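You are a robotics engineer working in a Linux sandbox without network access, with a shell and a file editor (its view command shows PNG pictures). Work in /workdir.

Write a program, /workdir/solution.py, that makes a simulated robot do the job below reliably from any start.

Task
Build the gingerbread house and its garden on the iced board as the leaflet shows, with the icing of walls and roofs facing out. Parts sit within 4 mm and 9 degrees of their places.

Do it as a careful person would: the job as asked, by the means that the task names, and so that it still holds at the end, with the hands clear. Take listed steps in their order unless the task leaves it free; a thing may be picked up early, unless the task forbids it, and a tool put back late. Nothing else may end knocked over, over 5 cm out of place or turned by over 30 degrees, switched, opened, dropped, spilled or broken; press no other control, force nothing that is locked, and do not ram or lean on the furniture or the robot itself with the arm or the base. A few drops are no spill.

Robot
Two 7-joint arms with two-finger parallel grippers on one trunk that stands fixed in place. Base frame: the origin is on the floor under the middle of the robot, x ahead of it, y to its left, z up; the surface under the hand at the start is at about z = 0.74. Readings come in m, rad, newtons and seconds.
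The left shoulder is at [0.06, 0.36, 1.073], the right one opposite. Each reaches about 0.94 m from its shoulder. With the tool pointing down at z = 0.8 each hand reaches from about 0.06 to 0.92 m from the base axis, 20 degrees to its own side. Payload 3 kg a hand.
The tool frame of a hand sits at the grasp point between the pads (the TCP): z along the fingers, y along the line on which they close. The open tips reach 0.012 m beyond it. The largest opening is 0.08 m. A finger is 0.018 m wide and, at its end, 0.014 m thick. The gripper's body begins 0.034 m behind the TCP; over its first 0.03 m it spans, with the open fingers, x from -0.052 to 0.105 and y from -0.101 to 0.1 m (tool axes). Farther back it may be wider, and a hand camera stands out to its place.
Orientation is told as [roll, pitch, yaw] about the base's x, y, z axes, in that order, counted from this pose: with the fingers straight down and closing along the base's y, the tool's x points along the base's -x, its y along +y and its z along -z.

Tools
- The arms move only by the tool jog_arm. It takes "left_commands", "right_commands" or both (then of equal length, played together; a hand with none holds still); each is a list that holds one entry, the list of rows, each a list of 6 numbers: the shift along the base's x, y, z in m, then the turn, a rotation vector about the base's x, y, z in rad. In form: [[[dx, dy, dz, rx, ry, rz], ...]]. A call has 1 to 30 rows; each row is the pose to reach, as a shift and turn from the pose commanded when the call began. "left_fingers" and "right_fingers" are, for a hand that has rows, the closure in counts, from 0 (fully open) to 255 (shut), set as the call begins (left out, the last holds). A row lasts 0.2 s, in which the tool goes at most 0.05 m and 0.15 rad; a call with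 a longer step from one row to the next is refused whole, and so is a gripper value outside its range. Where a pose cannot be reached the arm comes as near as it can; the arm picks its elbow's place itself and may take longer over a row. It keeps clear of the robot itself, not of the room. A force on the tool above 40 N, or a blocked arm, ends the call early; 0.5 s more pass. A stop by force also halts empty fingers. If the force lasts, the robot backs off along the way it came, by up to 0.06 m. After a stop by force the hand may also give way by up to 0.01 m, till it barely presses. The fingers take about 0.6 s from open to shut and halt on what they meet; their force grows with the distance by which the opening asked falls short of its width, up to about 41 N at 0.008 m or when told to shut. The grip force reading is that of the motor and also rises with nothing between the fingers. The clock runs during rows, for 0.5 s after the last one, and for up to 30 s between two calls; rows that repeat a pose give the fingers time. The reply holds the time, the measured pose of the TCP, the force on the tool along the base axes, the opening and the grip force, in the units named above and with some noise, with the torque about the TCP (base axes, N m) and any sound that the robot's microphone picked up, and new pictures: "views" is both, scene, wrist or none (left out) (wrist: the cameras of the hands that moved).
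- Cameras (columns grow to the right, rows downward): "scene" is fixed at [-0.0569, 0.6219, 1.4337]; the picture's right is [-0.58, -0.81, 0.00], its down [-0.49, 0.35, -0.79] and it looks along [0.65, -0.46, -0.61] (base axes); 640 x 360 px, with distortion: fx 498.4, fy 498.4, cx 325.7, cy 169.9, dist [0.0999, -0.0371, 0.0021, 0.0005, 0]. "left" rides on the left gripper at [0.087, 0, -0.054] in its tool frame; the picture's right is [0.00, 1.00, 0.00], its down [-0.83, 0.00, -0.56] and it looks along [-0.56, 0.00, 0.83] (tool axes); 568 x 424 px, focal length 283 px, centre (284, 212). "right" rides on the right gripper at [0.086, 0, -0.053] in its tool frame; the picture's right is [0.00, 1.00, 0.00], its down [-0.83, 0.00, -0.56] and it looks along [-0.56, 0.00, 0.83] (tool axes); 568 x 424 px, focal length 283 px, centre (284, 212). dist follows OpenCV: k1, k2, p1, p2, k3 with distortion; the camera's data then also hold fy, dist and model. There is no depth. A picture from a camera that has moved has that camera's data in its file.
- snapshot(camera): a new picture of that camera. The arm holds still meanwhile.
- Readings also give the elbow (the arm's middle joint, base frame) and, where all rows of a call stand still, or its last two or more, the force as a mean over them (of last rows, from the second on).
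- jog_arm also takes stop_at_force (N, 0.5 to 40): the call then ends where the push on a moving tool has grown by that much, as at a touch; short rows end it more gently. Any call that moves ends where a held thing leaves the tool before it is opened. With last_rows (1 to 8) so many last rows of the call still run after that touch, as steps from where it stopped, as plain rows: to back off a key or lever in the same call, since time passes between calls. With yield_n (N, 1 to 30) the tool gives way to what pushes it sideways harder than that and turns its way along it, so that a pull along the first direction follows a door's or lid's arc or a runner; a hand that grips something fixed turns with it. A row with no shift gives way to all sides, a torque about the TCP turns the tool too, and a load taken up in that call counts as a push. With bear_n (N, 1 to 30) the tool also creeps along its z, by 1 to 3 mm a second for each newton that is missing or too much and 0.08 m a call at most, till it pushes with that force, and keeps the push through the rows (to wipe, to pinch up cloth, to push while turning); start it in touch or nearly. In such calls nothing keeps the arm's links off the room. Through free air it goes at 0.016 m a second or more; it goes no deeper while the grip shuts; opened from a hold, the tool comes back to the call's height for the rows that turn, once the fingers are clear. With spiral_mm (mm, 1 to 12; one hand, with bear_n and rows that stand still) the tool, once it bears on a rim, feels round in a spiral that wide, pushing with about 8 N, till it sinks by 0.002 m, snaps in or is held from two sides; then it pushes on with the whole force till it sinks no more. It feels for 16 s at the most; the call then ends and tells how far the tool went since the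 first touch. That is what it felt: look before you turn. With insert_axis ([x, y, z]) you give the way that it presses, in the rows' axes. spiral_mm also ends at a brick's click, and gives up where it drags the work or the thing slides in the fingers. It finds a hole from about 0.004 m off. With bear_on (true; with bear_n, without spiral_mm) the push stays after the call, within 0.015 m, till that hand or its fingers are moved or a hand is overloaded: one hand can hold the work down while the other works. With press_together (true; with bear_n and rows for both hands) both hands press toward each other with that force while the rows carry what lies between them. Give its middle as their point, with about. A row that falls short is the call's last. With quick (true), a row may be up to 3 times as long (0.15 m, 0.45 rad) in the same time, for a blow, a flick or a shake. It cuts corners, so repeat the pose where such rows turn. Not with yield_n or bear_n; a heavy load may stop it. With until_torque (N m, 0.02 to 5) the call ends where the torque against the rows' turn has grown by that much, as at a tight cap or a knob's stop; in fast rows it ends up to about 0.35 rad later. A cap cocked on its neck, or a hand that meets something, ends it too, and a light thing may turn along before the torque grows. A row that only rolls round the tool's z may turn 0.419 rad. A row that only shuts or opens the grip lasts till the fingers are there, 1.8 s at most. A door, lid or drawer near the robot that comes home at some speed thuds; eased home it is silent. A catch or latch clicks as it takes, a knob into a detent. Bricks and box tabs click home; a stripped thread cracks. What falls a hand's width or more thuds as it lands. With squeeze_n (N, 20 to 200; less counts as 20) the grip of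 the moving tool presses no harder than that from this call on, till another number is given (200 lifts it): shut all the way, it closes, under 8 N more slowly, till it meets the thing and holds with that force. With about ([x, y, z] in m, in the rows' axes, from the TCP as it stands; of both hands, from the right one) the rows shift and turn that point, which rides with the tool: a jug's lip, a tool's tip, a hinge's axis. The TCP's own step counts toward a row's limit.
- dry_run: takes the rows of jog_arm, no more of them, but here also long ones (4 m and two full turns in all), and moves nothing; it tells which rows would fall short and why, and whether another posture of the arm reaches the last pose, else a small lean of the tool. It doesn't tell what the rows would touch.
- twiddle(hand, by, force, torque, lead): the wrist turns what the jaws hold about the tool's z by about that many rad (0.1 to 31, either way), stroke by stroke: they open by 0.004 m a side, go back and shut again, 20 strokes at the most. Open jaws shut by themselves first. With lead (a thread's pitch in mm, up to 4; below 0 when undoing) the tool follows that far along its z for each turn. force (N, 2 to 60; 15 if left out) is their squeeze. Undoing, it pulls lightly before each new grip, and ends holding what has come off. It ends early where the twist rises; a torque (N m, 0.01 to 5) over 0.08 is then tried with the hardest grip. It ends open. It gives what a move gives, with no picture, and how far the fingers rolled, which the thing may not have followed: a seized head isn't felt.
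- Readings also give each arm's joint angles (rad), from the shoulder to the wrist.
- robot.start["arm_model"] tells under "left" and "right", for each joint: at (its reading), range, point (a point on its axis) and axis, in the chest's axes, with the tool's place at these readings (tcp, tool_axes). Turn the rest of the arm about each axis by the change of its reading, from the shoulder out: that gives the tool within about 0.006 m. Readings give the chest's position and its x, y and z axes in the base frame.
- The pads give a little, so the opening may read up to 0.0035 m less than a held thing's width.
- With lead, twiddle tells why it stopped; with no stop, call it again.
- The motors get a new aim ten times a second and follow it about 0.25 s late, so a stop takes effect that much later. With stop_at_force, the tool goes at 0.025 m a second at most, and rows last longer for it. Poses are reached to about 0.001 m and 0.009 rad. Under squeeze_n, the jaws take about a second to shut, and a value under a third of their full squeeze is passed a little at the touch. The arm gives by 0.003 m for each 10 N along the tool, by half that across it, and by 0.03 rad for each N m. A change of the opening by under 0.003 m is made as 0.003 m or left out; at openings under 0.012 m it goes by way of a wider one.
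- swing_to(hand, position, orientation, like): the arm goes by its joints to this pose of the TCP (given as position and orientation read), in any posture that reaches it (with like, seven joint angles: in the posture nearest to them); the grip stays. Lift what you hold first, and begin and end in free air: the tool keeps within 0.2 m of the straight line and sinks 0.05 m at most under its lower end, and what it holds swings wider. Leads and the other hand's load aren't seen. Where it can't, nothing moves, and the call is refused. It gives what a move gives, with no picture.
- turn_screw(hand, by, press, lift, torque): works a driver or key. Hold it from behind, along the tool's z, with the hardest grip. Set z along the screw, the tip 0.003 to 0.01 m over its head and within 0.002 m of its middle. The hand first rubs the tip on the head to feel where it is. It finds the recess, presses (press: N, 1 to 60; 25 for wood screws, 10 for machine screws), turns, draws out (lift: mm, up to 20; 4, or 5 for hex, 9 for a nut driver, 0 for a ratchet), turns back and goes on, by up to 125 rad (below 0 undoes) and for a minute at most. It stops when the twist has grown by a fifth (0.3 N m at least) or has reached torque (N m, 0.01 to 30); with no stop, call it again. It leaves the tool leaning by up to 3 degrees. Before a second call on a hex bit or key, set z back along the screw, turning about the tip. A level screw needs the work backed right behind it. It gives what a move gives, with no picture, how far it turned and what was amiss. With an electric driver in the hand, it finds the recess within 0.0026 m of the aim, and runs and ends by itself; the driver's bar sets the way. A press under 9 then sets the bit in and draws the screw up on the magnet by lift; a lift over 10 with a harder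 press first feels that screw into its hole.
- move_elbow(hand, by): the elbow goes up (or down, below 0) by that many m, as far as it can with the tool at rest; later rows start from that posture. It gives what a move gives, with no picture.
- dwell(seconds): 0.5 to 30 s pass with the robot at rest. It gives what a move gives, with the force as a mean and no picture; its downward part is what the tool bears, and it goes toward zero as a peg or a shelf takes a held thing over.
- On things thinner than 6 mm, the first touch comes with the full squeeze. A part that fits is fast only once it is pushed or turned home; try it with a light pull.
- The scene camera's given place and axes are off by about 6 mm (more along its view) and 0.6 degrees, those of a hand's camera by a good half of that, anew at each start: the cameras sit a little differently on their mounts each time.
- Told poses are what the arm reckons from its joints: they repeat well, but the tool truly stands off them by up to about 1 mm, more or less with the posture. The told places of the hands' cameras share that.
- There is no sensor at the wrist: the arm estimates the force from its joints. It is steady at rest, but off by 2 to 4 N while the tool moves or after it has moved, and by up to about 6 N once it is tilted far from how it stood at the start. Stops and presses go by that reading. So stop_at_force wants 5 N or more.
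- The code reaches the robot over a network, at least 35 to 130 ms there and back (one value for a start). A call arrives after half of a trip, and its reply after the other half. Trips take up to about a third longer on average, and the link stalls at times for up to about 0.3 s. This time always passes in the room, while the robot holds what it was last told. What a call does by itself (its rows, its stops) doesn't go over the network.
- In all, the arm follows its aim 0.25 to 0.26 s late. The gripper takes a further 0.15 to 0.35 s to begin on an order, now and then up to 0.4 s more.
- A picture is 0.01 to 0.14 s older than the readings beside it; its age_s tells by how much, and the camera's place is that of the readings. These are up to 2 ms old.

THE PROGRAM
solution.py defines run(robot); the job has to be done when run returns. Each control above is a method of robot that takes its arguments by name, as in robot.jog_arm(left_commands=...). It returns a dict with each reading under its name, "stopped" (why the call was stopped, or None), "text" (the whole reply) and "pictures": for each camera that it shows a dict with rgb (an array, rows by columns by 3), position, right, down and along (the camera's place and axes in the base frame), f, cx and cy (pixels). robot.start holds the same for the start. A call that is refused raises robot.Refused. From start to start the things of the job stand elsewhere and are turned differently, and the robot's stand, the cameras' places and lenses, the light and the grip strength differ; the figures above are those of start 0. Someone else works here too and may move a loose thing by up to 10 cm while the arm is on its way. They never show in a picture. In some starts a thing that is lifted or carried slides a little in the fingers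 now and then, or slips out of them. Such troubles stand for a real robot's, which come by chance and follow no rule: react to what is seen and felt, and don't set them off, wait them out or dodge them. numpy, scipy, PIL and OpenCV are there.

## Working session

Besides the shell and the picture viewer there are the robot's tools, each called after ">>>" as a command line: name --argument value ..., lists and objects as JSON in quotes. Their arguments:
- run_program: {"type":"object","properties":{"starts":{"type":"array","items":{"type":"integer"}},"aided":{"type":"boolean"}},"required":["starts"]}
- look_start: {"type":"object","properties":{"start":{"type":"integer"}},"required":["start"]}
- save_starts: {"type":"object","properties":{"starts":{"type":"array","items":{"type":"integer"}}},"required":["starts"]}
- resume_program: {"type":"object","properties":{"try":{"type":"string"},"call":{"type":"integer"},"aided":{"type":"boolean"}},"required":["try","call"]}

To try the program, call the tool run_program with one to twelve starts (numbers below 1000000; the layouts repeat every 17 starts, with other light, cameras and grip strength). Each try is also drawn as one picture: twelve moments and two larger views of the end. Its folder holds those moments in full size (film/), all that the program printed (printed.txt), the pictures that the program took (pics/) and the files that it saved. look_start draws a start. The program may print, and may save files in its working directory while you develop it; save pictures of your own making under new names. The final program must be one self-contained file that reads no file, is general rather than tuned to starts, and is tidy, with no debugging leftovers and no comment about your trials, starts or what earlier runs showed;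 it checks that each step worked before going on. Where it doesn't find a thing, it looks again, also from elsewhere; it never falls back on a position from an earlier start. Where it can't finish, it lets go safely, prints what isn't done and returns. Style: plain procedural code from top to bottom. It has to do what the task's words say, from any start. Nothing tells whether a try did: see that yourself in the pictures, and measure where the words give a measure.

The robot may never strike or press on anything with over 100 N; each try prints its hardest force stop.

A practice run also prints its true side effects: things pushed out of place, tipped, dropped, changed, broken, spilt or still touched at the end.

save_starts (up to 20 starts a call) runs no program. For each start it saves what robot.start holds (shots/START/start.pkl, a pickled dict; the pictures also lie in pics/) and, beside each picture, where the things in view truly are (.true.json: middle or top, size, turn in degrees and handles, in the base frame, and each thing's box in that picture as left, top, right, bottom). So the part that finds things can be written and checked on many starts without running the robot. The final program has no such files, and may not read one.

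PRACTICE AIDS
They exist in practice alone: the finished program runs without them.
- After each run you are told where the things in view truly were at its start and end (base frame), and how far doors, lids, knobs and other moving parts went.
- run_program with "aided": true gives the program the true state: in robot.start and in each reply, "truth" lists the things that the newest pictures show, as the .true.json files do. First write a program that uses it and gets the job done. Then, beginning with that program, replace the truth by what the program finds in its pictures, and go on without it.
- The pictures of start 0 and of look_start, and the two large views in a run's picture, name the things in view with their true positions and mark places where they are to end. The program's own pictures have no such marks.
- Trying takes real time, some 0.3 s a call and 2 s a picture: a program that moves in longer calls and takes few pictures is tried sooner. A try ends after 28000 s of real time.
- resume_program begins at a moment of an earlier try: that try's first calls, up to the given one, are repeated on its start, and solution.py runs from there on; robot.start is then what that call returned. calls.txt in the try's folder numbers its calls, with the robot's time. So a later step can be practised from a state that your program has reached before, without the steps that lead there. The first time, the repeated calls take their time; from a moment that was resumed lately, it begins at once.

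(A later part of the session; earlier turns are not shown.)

```bash
cd /workdir && ls && wc -l src/*.py && cat src/g_plan.py
```

```text
bak
build.py
cfg.py
dev.py
e1.py
e10.py
e11.py
e12.py
e13.py
e14.py
e2.py
e3.py
e4.py
e5.py
e6.py
e7.py
e8.py
e9.py
ed.py
found0.pkl
found14.pkl
found3.pkl
found7.pkl
found9.pkl
geo.py
kd.py
ks.py
lg.sh
lib0.py
lint.py
m1.py
m2.py
m3.py
m4.py
o1
o1.txt
o2
o2.txt
pics
rev_014_start0.pkl
rev_018_start104.pkl
runs
shots
sol_keep.py
solution.py
src
start0
t1.py
t10.py
t11.py
t12.py
t2.py
t20.py
t21.pkl
t21.py
t22.py
t23.py
t24.py
t25.py
t26.py
t27.py
t28.py
t29.py
t3.py
t30.py
t31.py
t32.py
t33.py
t34.py
t35.py
t36.py
t37.py
t38.py
t4.py
t40.py
t41.py
t42.py
t43.py
t44.py
t45.py
t46.py
t47.py
t48.py
t49.py
t5.py
t50.py
t51.py
t52.py
t53.py
t54.py
t55.py
t56.py
t57.py
t58.py
t59.py
t6.py
t60.py
t61.py
t62.py
t7.py
t8.py
t9.py
t_cal.py
t_col.py
tail_log.py
tail_survey.py
tt.py
v1.py
v2.py
x_crush.py
x_dry.py
x_lift.py
   290 src/a_geometry.py
   161 src/b_kit.py
   208 src/c_vision.py
   402 src/d_arm.py
   209 src/e_board.py
   286 src/f_search.py
   422 src/g_plan.py
   121 src/h_corner.py
   160 src/i_track.py
   356 src/j_work.py
   186 src/z_main.py
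  2801 total
# ---------------------------------------------------------------------------------------------------
# Choosing grips. A grip is the tool's pose in the part's frame. A stop is a pose of the part in which
# it is taken up or let go. A hold is a hand with a grip, at a stop.
# ---------------------------------------------------------------------------------------------------

STAND_OFF = 55 * MM               # how far back along the fingers a hand waits and looks before it grips
SPARE = 12 * MM                   # how much wider than the part the fingers open to take it
RELEASE = 7 * MM                  # and to let it go
HOVER = 20 * MM                   # how far a carried part stays above the height from which it goes straight down
AWKWARD = 6                       # the cost from which a part is rather set down and taken anew
PAD = np.stack(np.meshgrid(np.linspace(-8, 8, 7), 0, np.linspace(-5, 10, 7)), -1).reshape(-1, 3) * MM


def tool_frames(closing):
    """The tool's rotations that close along this line, one for each way of coming at it."""
    first = unit(np.cross(closing, (0, 1, 0) if abs(closing[1]) < 0.9 else (1, 0, 0)))
    for angle in np.arange(0, 360, 15) * DEG:
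        z = np.cos(angle) * first + np.sin(angle) * np.cross(closing, first)
        for y in (closing, -closing):
            yield np.c_[np.cross(y, z), y, z]


def face_grips(shape):
    """Grips on a plate's two faces, with their widths and costs."""
    solid = shape["solids"][0]
    for rotation in tool_frames(np.array([0.0, 1.0, 0.0])):
        local = (shape["skin"] - shape["middle"]) @ rotation
        for side in np.arange(-7, 8) * 9 * MM:
            strip = local[np.abs(local[:, 0] - side) < 6 * MM, 2]
            for depth in (2, 7, 13, 20) if len(strip) else ():
                grip = frame(rotation, shape["middle"] + rotation @ (side, 0, strip.min() + depth * MM))
                cover = np.mean(outline_distance(solid, carry(grip, PAD)) < 0)
                if cover > 0.4:
                    yield grip, 6 * MM, 1.5 * (1 - cover) ** 2 + 0.025 * max(13 - depth, 0) + 25 * abs(grip[0, 3])


def pinch_grips(shape):
    """Grips on the shape's pinches, with their widths and costs."""
    for a, b in np.array(shape["pinches"]) * MM:
        on_rim = abs(a[1]) < MM and shape["box"][1, 1] < 4 * MM
        for rotation in tool_frames(unit(b - a)):
            depths = [(0, 3), (0, -1), (0, -4.5)] + [(0, -3)] * ("pointed" in shape) + [(-5, -5), (5, -5)] * (not on_rim)
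            if on_rim and abs(rotation[1, 2]) > 0.6:
                slant = rotation[1, 0] * np.sign(rotation[1, 2])
                lowest = 10.5 * abs(rotation[1, 2]) + 9 * abs(slant)
                side = -6 * np.sign(slant) * (abs(slant) > 0.1)
                depths.append((side, (2.1 - lowest - side * slant) / abs(rotation[1, 2])))
            for side, depth in depths:
                grip = frame(rotation, (a + b) / 2 + rotation @ (side, 0, depth) * MM)
                lever = np.linalg.norm(np.cross((a + b) / 2 - shape["middle"], rotation[:, 1]))
                cost = 0.8 * on_rim + 0.07 * (3 - depth) + 0.05 * abs(side) + (60 if is_round(shape) else 6) * lever
                yield grip, np.linalg.norm(b - a), cost + 0.4 * ("pointed" in shape and depth < -4)


def pad_inset(points):
    """How far points in the tool's frame lie inside the outline of the pads."""
    return np.minimum(9 * MM - np.abs(points[:, 0]), 8.25 * MM - np.abs(points[:, 2] - 2.5 * MM))


def pad_width(shape, grip):
    """How wide the shape is between the pads."""
    local = carry(inverse(grip), shape["skin"])
    return np.ptp(local[pad_inset(local) > 0, 1])


def only_pads_touch(shape, grip, width):
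    """Whether the hand can come into this grip, and touches the shape there with its pads only."""
    own = gather(-1, [(shape["skin"], 0)])
    return (boxes_clearance(own, grip @ shift(z=1.2 * MM), hand_boxes(width + 2 * MM), MM) > 0.25 * MM
            and boxes_clearance(own, grip @ shift(z=-12 * MM), hand_boxes(width + SPARE), 2 * MM) > MM)


def grips_of(shape):
    """All grips in which the shape sits squarely between the pads."""
    if "grips" not in shape:
        options = list(pinch_grips(shape)) + (list(face_grips(shape)) if shape["plate"] else [])
        shape["grips"] = [SimpleNamespace(grip=grip, width=pad_width(shape, grip) if "soft" in shape else width, cost=cost)
                          for grip, width, cost in options if only_pads_touch(shape, grip, width)]
    return shape["grips"]


def make_stop(rest, rise, spare, cost=0, up=UP, drag=(0, 0, 0), fall=0, lean=0):
    """A stop. A part may be let go a little over the pose in which it comes to rest, and leaning."""
    return SimpleNamespace(pose=shifted(rest, fall * UP) @ turn(x=lean), rest=rest, rise=rise, up=up,
                           lift=(rise + HOVER) * up, spare=spare, cost=cost, drag=drag)


def source_stops(job, part):
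    """The poses in which the resting part can be taken. An upright plate may be tipped a little by the fingers."""
    pose, shape = part["pose"], part["shape"]
    rise = max([10 * MM] + [each["rise"] for each in STEPS if each["kind"] == part["kind"]
                            and np.linalg.norm((job.board["pose"] @ each["pose"] - pose)[:2, 3]) < 0.03])
    if is_round(shape):
        pose = pose @ turn(z=np.arctan2(-pose[2, 0], pose[2, 1]))
        return [make_stop(pose @ twin, rise, SPARE) for twin in shape["twins"]]
    if not (shape["plate"] and pose[2, 2] > 0.93 and pose[2, 3] < job.table + BOARD_HEIGHT - 4 * MM):
        return [make_stop(pose, rise, SPARE)]
    lean = np.arctan2(pose[2, 1], pose[2, 2])
    stops = []
    for angle in np.array([0, -5, 5, -9, 9]) * DEG:
        tipped, change = pose @ turn(x=angle - lean), abs(angle - lean)
        spare = SPARE + 2 * change * shape["box"][1, 2]
        stops.append(make_stop(tipped, rise, spare, 0.1 * abs(angle) / DEG + 0.02 * change / DEG, tipped[:3, 2]))
    return stops


def dragged_stops(job, part, around):
    """The poses to which a closing finger can slide a part that lies free, and in which it is then taken."""
    shape, stops = part["shape"], []
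    lines = np.unique(np.round([unit(np.subtract(b, a)) for a, b in shape["pinches"]], 3), axis=0)
    for stop in source_stops(job, part) if not is_racked(job, part) else ():
        for line in [line for line in lines @ stop.pose[:3, :3].T if abs(line[2]) < 0.1]:
            for length in np.array([-24, -12, 12, 24]) * MM:
                drag = length * unit(line * (1, 1, 0))
                pose = shifted(stop.pose, drag)
                if boxes_clearance(around, shifted(pose, 2 * MM * UP), shape["box"][None]) > 1 * MM:
                    stops.append(make_stop(pose, stop.rise, SPARE + 2 * abs(length), 50 * abs(length), drag=drag))
    return stops


def goal_stops(shape, goal, rise):
    """The poses in which the part may be let go at its goal. A gumdrop may fall the last bit into its hole."""
    falls = (0, 2.5 * MM, 5 * MM) if is_round(shape) else (0,)
    return [make_stop(goal @ twin, rise - fall, RELEASE, 100 * fall + (k > 0 and shape["plate"]), fall=fall)
            for k, twin in enumerate(shape["twins"]) for fall in falls]


def table_spots(job, count):
    """Random places on the table, to both sides of the board."""
    spots = job.random.uniform((-0.14, 0.18, -BOARD_HEIGHT), (0.05, 0.45, -BOARD_HEIGHT), (count, 3))
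    spots[::2, 1] *= -1
    return carry(job.board["pose"], spots)


def half_foot(shape):
    return shape["corners"][shape["corners"][:, 2] < 8 * MM, 0].max()


def groove_stops(shape, grooves, around, cost):
    """Free places where a plate can stand in a groove. A groove is a pose on its floor, and its ends along x."""
    foot, poses = half_foot(shape), []
    for pose, (low, high) in grooves:
        count = np.ceil((high - low - 2 * foot) / 0.03 - 0.01).astype(int) + 1 if high - low > 2 * foot - 0.1 * MM else 0
        poses += [pose @ shift(x=along) @ facing for along in np.linspace(low + foot, high - foot, count)
                  for facing in (np.eye(4), ABOUT_FACE)]
    body = shape["box"][None] + ((0, 0, 10 * MM), (0, 0, 0))
    return [make_stop(pose, SLOT_DEPTH, RELEASE, cost) for pose in poses
            if boxes_clearance(without_floor(around), pose, body) > 1.5 * MM]


def slot_stops(job, part, around):
    """The board's free slots in which a plate can stand for a moment, within reach of both hands."""
    slots = [(job.board["pose"] @ step["pose"], half_foot(SHAPES[step["kind"]]) * np.array([-1, 1]))
             for step in STEPS if SHAPES[step["kind"]]["plate"] and not step["rests_on"]]
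    return groove_stops(part["shape"], slots, around, 2) if part["shape"]["plate"] else []


def table_stops(job, shape, around):
    """Free places on the table where the shape can lie.

    A gumdrop that was taken lying can't be turned quite upright there. It is let go leaning, and rights itself."""
    poses = np.array([shift(*spot) @ turn(z=job.random.uniform(-np.pi, np.pi)) @ rest @ shift(*-shape["middle"])
                      for rest in shape["rests"] for spot in table_spots(job, 120)])
    poses[:, 2, 3] += job.table - lowest_corner(shape, poses)
    costs = [crowding(around, pose, shape) for pose in poses]
    releases = [(0, 0)] + [(3.2 * MM, lean * DEG) for lean in (-20, 20) if is_round(shape)]
    return [make_stop(poses[k], 0, RELEASE, costs[k] + 400 * fall, fall=fall, lean=lean)
            for k in np.argsort(costs)[:40 * len(shape["rests"])] if costs[k] < 0.75 for fall, lean in releases]


def waiting_stops(job, part, around):
    """Free places off the board where the part can wait: in the racks for a plate, else on the table."""
    if not part["shape"]["plate"]:
        return table_stops(job, part["shape"], around)
    racks = [(rack["pose"] @ shift(z=RACK_FLOOR), rack["shape"]["box"][:, 0] + (5 * MM, -5 * MM))
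             for rack in job.fixtures[2:]]
    return groove_stops(part["shape"], racks, around, 0)


def other_stops(job, part):
    """The places where the part can wait, but for the one where it is."""
    return [stop for stop in waiting_stops(job, part, surroundings(job, [part]))
            if (np.array(gap_between(stop.rest, part["pose"])) > (0.03, 0.5)).any()]


def crowding(around, pose, shape):
    """From 0, for a shape in the open, to 1, for one that touches something."""
    return 1 - boxes_clearance(without_floor(around), pose, shape["box"][None], 60 * MM) / (60 * MM)


def without_floor(around):
    return SimpleNamespace(**{**vars(around), "table": -1})


def room_taken(job, hold, shape):
    """Points with margins that mark the room which a hold needs for its hand, its arm and its part."""
    arm, stop = job.arms[hold.hand], hold.stop
    tool = stop.pose @ hold.grip
    tools = np.array([tool, shifted(tool, stop.lift), tool @ shift(z=-STAND_OFF)])
    balls = link_balls(arm, solve_joints(arm, tools, np.tile(hold.joints, (3, 1)))[0])
    groups = [group for pose in tools for group in hand_points(pose, hold.width + stop.spare)]
    return groups + [(carry(shifted(stop.pose, stop.lift), shape["skin"]), 15 * MM), (balls.reshape(-1, 3), LINK_RADIUS)]


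def near(around, point, radius):
    keep = np.linalg.norm(around.points - point, axis=1) < radius + around.margins
    keep[0] = True
    return SimpleNamespace(points=around.points[keep], margins=around.margins[keep], table=around.table, slabs=around.slabs)


def stop_clearance(around, tool, width, stop):
    """The hand's clearance where it takes or leaves a part: on its way in and out, and while it lifts the part."""
    wide, shut = hand_boxes(width + stop.spare), hand_boxes(width)
    tests = [(tool @ shift(z=-back), wide) for back in (0, 12 * MM, 30 * MM, STAND_OFF)]
    tests += [(tool, hand_boxes(width + spare)) for spare in np.arange(SPARE, stop.spare - SPARE, 2 * SPARE)]
    tests += [(shifted(tool, stop.lift * share), shut) for share in (0.25, 0.6, 1)]
    least = np.inf
    for pose, boxes in tests:
        least = min(least, boxes_clearance(around, pose, boxes, 8 * MM))
        if least < -MM:
            break
    return least


def holds_at(job, hand, grips, stops, around, needed=0.6 * MM):
    """For each of the grips that serves at one of the stops, the best such hold, under the grip's number."""
    if not grips or not stops:
        return {}
    tools = (np.array([stop.pose for stop in stops])[:, None] @ np.array([each.grip for each in grips])).reshape(-1, 4, 4)
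    at, number = np.divmod(np.arange(len(tools)), len(grips))
    corners = placed_points(tools, box_corners(hand_boxes(0)))
    askew = np.linalg.norm(np.cross(np.array([stop.drag for stop in stops])[at], tools[:, :3, 1]), axis=1)
    opening = np.array([each.width for each in grips])[number] + np.array([stop.spare for stop in stops])[at]
    keep = np.flatnonzero((tools[:, 2, 2] < 0.1) & (corners[..., 2] > floor_height(job, corners) + needed).all(1)
                          & (askew < 2 * MM) & (opening < FULL_OPENING + SPARE / 2))
    cost, joints = np.full(len(tools), np.inf), np.zeros((len(tools), 7))
    joints[keep], strain = solve_joints(job.arms[hand], tools[keep])
    cost[keep] = np.array([stop.cost for stop in stops])[at[keep]] + 0.6 * strain + 0.7 * (1 + tools[keep, 2, 2])
    for moved in (tools @ shift(z=-STAND_OFF), shifted(tools, np.array([stop.lift for stop in stops])[at])):
        keep = np.flatnonzero(np.isfinite(cost))
        cost[keep] += 0.1 * solve_joints(job.arms[hand], moved[keep], joints[keep])[1]
    cost += setbacks_at(job, hand, tools, 15 * MM)
    zones = [near(around, stop.pose[:3, 3], 0.35) for stop in stops]
    balls = link_balls(job.arms[hand], joints)
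    holds, tried = {}, np.zeros(len(grips), int)
    for k in np.argsort(cost)[:np.isfinite(cost).sum()]:
        g, stop = number[k], stops[at[k]]
        if g in holds and (cost[k] + grips[g].cost > holds[g].cost or tried[g] > 4):
            continue
        gap = stop_clearance(zones[at[k]], tools[k], grips[g].width, stop)
        if gap > needed and links_clearance(zones[at[k]], balls[k]) > 5 * MM:
            tried[g] += 1
            total = cost[k] + grips[g].cost + 1.5 * (1 - gap / (8 * MM)) ** 3 + 1.5 * max(1 - gap / (2.5 * MM), 0)
            if g not in holds or total < holds[g].cost:
                holds[g] = SimpleNamespace(hand=hand, grip=grips[g].grip, width=grips[g].width, cost=total, stop=stop,
                                           joints=joints[k], gap=gap)
    return holds


def all_holds(job, grips, stops, around):
    return [hold for hand in HANDS for hold in holds_at(job, hand, grips, stops, around).values()]


def first_holds(job, part, around):
    """The holds in which the resting part can be taken, but for those that have failed time and again."""
    def usable(stops):
        return [hold for hold in all_holds(job, grips_of(part["shape"]), stops, around)
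                if setbacks_at(job, hold.hand, (hold.stop.pose @ hold.grip)[None], 15 * MM) < 3]

    return usable(source_stops(job, part)) or usable(dragged_stops(job, part, around))


def hands_fit_together(giver, taker):
    """Whether both hands have room on the part, also while the one comes and the other goes."""
    if giver.grip[:3, 2] @ taker.grip[:3, 2] > 0.6:
        return False
    for still, moving in ((giver, taker), (taker, giver)):
        around = gather(-1, hand_points(still.grip, still.width + SPARE))
        boxes = hand_boxes(moving.width + SPARE)
        for back, needed in ((0, 3 * MM), (0.02, 3 * MM), (STAND_OFF, HANDS_APART + 3 * MM)):
            if boxes_clearance(around, moving.grip @ shift(z=-back), boxes, needed) < needed:
                return False
    return True


def find_meeting(job, part, giver, taker, around):
    """A pose of the part, low over a free place, at which it can pass from one hold to the other."""
    if not hands_fit_together(giver, taker):
        return None
    shape, count = part["shape"], 6000
    poses = np.tile(np.eye(4), (count, 1, 1))
    poses[:, :3, :3] = Rotation.from_quat(job.random.normal(size=(count, 4))).as_matrix()
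    spots = carry(job.board["pose"], job.random.uniform((-0.11, -0.32, 0.04), (0, 0.32, 0.24), (count, 3)))
    poses = shifted(poses, spots) @ shift(*-shape["middle"])
    fingers = {hold.hand: (poses @ hold.grip)[:, :3, 2] for hold in (giver, taker)}
    keep = (np.maximum(fingers["left"][:, 2], fingers["right"][:, 2]) < 0.25) & (fingers["left"][:, 1] < fingers["right"][:, 1])
    poses, spots = poses[keep], spots[keep]
    standing = around.points[around.points[:, 2] > job.table + BOARD_HEIGHT + 4 * MM][::20]
    crowd = np.exp(-np.sum((spots[:, None, :2] - standing[:, :2]) ** 2, 2) / 0.07 ** 2).max(1, initial=0)
    cost, balls = 4 * (spots[:, 2] - job.table) + crowd, {}
    for hold in (giver, taker):
        joints, strain = solve_joints(job.arms[hold.hand], poses @ hold.grip)
        cost += strain + 0.3 * (1 + fingers[hold.hand][keep, 2])
        cost += 0.3 * solve_joints(job.arms[hold.hand], poses @ hold.grip @ shift(z=-STAND_OFF), joints)[1]
        balls[hold.hand] = link_balls(job.arms[hold.hand], joints)
    for k in np.argsort(cost)[:min(np.isfinite(cost).sum(), 60)]:
        gaps = [boxes_clearance(around, poses[k], shape["box"][None])]
        for hold, other in ((giver, taker), (taker, giver)):
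            tool = poses[k] @ hold.grip
            arm = gather(job.table, [(balls[other.hand][k], LINK_RADIUS + 20 * MM)])
            for zone in (around, arm):
                gaps += [boxes_clearance(zone, tool @ shift(z=-back), hand_boxes(FULL_OPENING)) for back in (0, STAND_OFF)]
                gaps.append(links_clearance(zone, balls[hold.hand][k]))
        if min(gaps) > 20 * MM:
            return poses[k]
    return None


def varied(holds, count):
    """For each hand, that many of its cheapest holds. Those that differ clearly from cheaper ones come first."""
    kept = []
    for hand in HANDS:
        unlike, alike = [], []
        for hold in sorted((hold for hold in holds if hold.hand == hand), key=lambda each: each.cost):
            twin = any((np.abs(other.grip - hold.grip)[:3] < (0.3, 0.3, 0.3, 14 * MM)).all() for other in unlike[:count])
            (alike if twin else unlike).append(hold)
        kept += (unlike + alike)[:count]
    return kept


def carrying(job, starts, stops, around, needed=0.6 * MM):
    """The cheapest plan in which one of the holds takes the part to one of the stops, or None."""
    plans = []
    for hand in HANDS:
        own = [hold for hold in starts if hold.hand == hand]
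        for number, last in holds_at(job, hand, own, stops, around, needed).items():
            plans.append(SimpleNamespace(first=own[number], last=last, cost=last.cost))
    return min(plans, key=lambda plan: plan.cost, default=None)


def by_way_of_a_rest(job, part, starts, ends, rests, around, most=np.inf, needed=2 * MM):
    """The cheapest plan that sets the part down where a last hold can take it up at less than that cost, or None."""
    plans = []
    for stop in rests:
        plan = carrying(job, starts, [stop], around)
        again = plan and carrying(job, ends, source_stops(job, dict(part, pose=stop.rest)), around, needed)
        if again and again.cost < most:
            plans.append((plan.cost + again.cost, plan))
    return min(plans, key=lambda pair: pair[0])[1] if plans else None


def by_passing(job, part, starts, ends, around):
    """The cheapest plan that passes the part from one of the first holds to one of the last, or None."""
    pairs = sorted(((a, b) for a in starts for b in ends if a.hand != b.hand), key=lambda pair: pair[0].cost + pair[1].cost)
    for giver, taker in pairs:
        meeting = find_meeting(job, part, giver, taker, around)
        if meeting is not None:
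            return SimpleNamespace(first=giver, last=None, taker=taker, meeting=meeting)
    return None


def by_passing_twice(job, part, starts, ends, around):
    """A plan that passes the part to a hold from which it can be passed back to one of the last holds, or None."""
    for hand in HANDS:
        givers, takers = [[hold for hold in holds if hold.hand == hand][:12] for holds in (starts, ends)]
        between = [SimpleNamespace(hand=OTHER[hand], **vars(each)) for each in grips_of(part["shape"])]
        for middle in varied(between, 200) if givers and takers else ():
            if any(hands_fit_together(giver, middle) for giver in givers) and by_passing(job, part, [middle], takers, around):
                plan = by_passing(job, part, givers, [middle], around)
                if plan:
                    return plan
    return None


def find_plan(job, part, stops, without=()):
    """The next leg of the part's way to one of the stops: a first hold, and a last hold or a meeting of the hands."""
    around = surroundings(job, [part, *without])
    grips = grips_of(part["shape"])
    starts = [SimpleNamespace(hand=hand, grip=inverse(job.in_hand[hand]), width=job.width[hand], cost=0)
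              for hand in HANDS if job.held[hand] is part]
    needed = -0.5 * MM if starts else 0.6 * MM
    starts = starts or first_holds(job, part, around)
    direct = carrying(job, starts, stops, around, needed)
    if not starts or not stops or (direct and direct.cost < AWKWARD):
        return direct
    ends = varied(all_holds(job, grips, stops, around), 40)
    starts, rests = varied(starts, 25), waiting_stops(job, part, around) + slot_stops(job, part, around)
    return (by_way_of_a_rest(job, part, starts, ends, rests, around, direct.cost - 1 if direct else np.inf) or direct
            or by_passing(job, part, starts, ends, around) or by_passing_twice(job, part, starts, ends, around))


def turning_plan(job, part):
    """A plan that lays a plate down anew, turned so that it can be taken by its rim and stood in a rack, or None."""
    shape, around = part["shape"], surroundings(job, [part])
    if not shape["plate"]:
        return None
    rims = [each for each in grips_of(shape) if each.width > THIN and abs(each.grip[1, 2]) > 0.6]
    ends = all_holds(job, rims, waiting_stops(job, part, around), around)
    starts = varied(first_holds(job, part, around), 25)
    return by_way_of_a_rest(job, part, starts, ends, table_stops(job, shape, around), around, needed=0.6 * MM)


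def clearing_plan(job, part, stops, spare):
    """Where spare parts are in the part's way: one of them, and a plan that sets it aside. Else None twice."""
    places = np.array([middle_of(part)] + [stop.pose[:3, 3] for stop in stops[:1]])
    others = sorted(((np.linalg.norm(places - middle_of(other), axis=1).min(), k) for k, other in enumerate(spare)
                     if other is not part))
    others = [spare[k] for distance, k in others[:5] if distance < 0.25]
    for count in range(1, len(others) + 1):
        plan = find_plan(job, part, stops, others[:count])
        if plan is None:
            continue
        room = [group for hold in (plan.first, plan.last) if hasattr(hold, "stop")
                for group in room_taken(job, hold, part["shape"])]
        room = gather(-1, room)
        for other in sorted(others[:count], key=lambda each: boxes_clearance(room, each["pose"], each["shape"]["box"][None])):
            aside = [stop for stop in other_stops(job, other)
                     if boxes_clearance(room, stop.pose, other["shape"]["box"][None]) > 10 * MM]
            plan = find_plan(job, other, aside)
            if plan:
                return other, plan
    return None, None
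```

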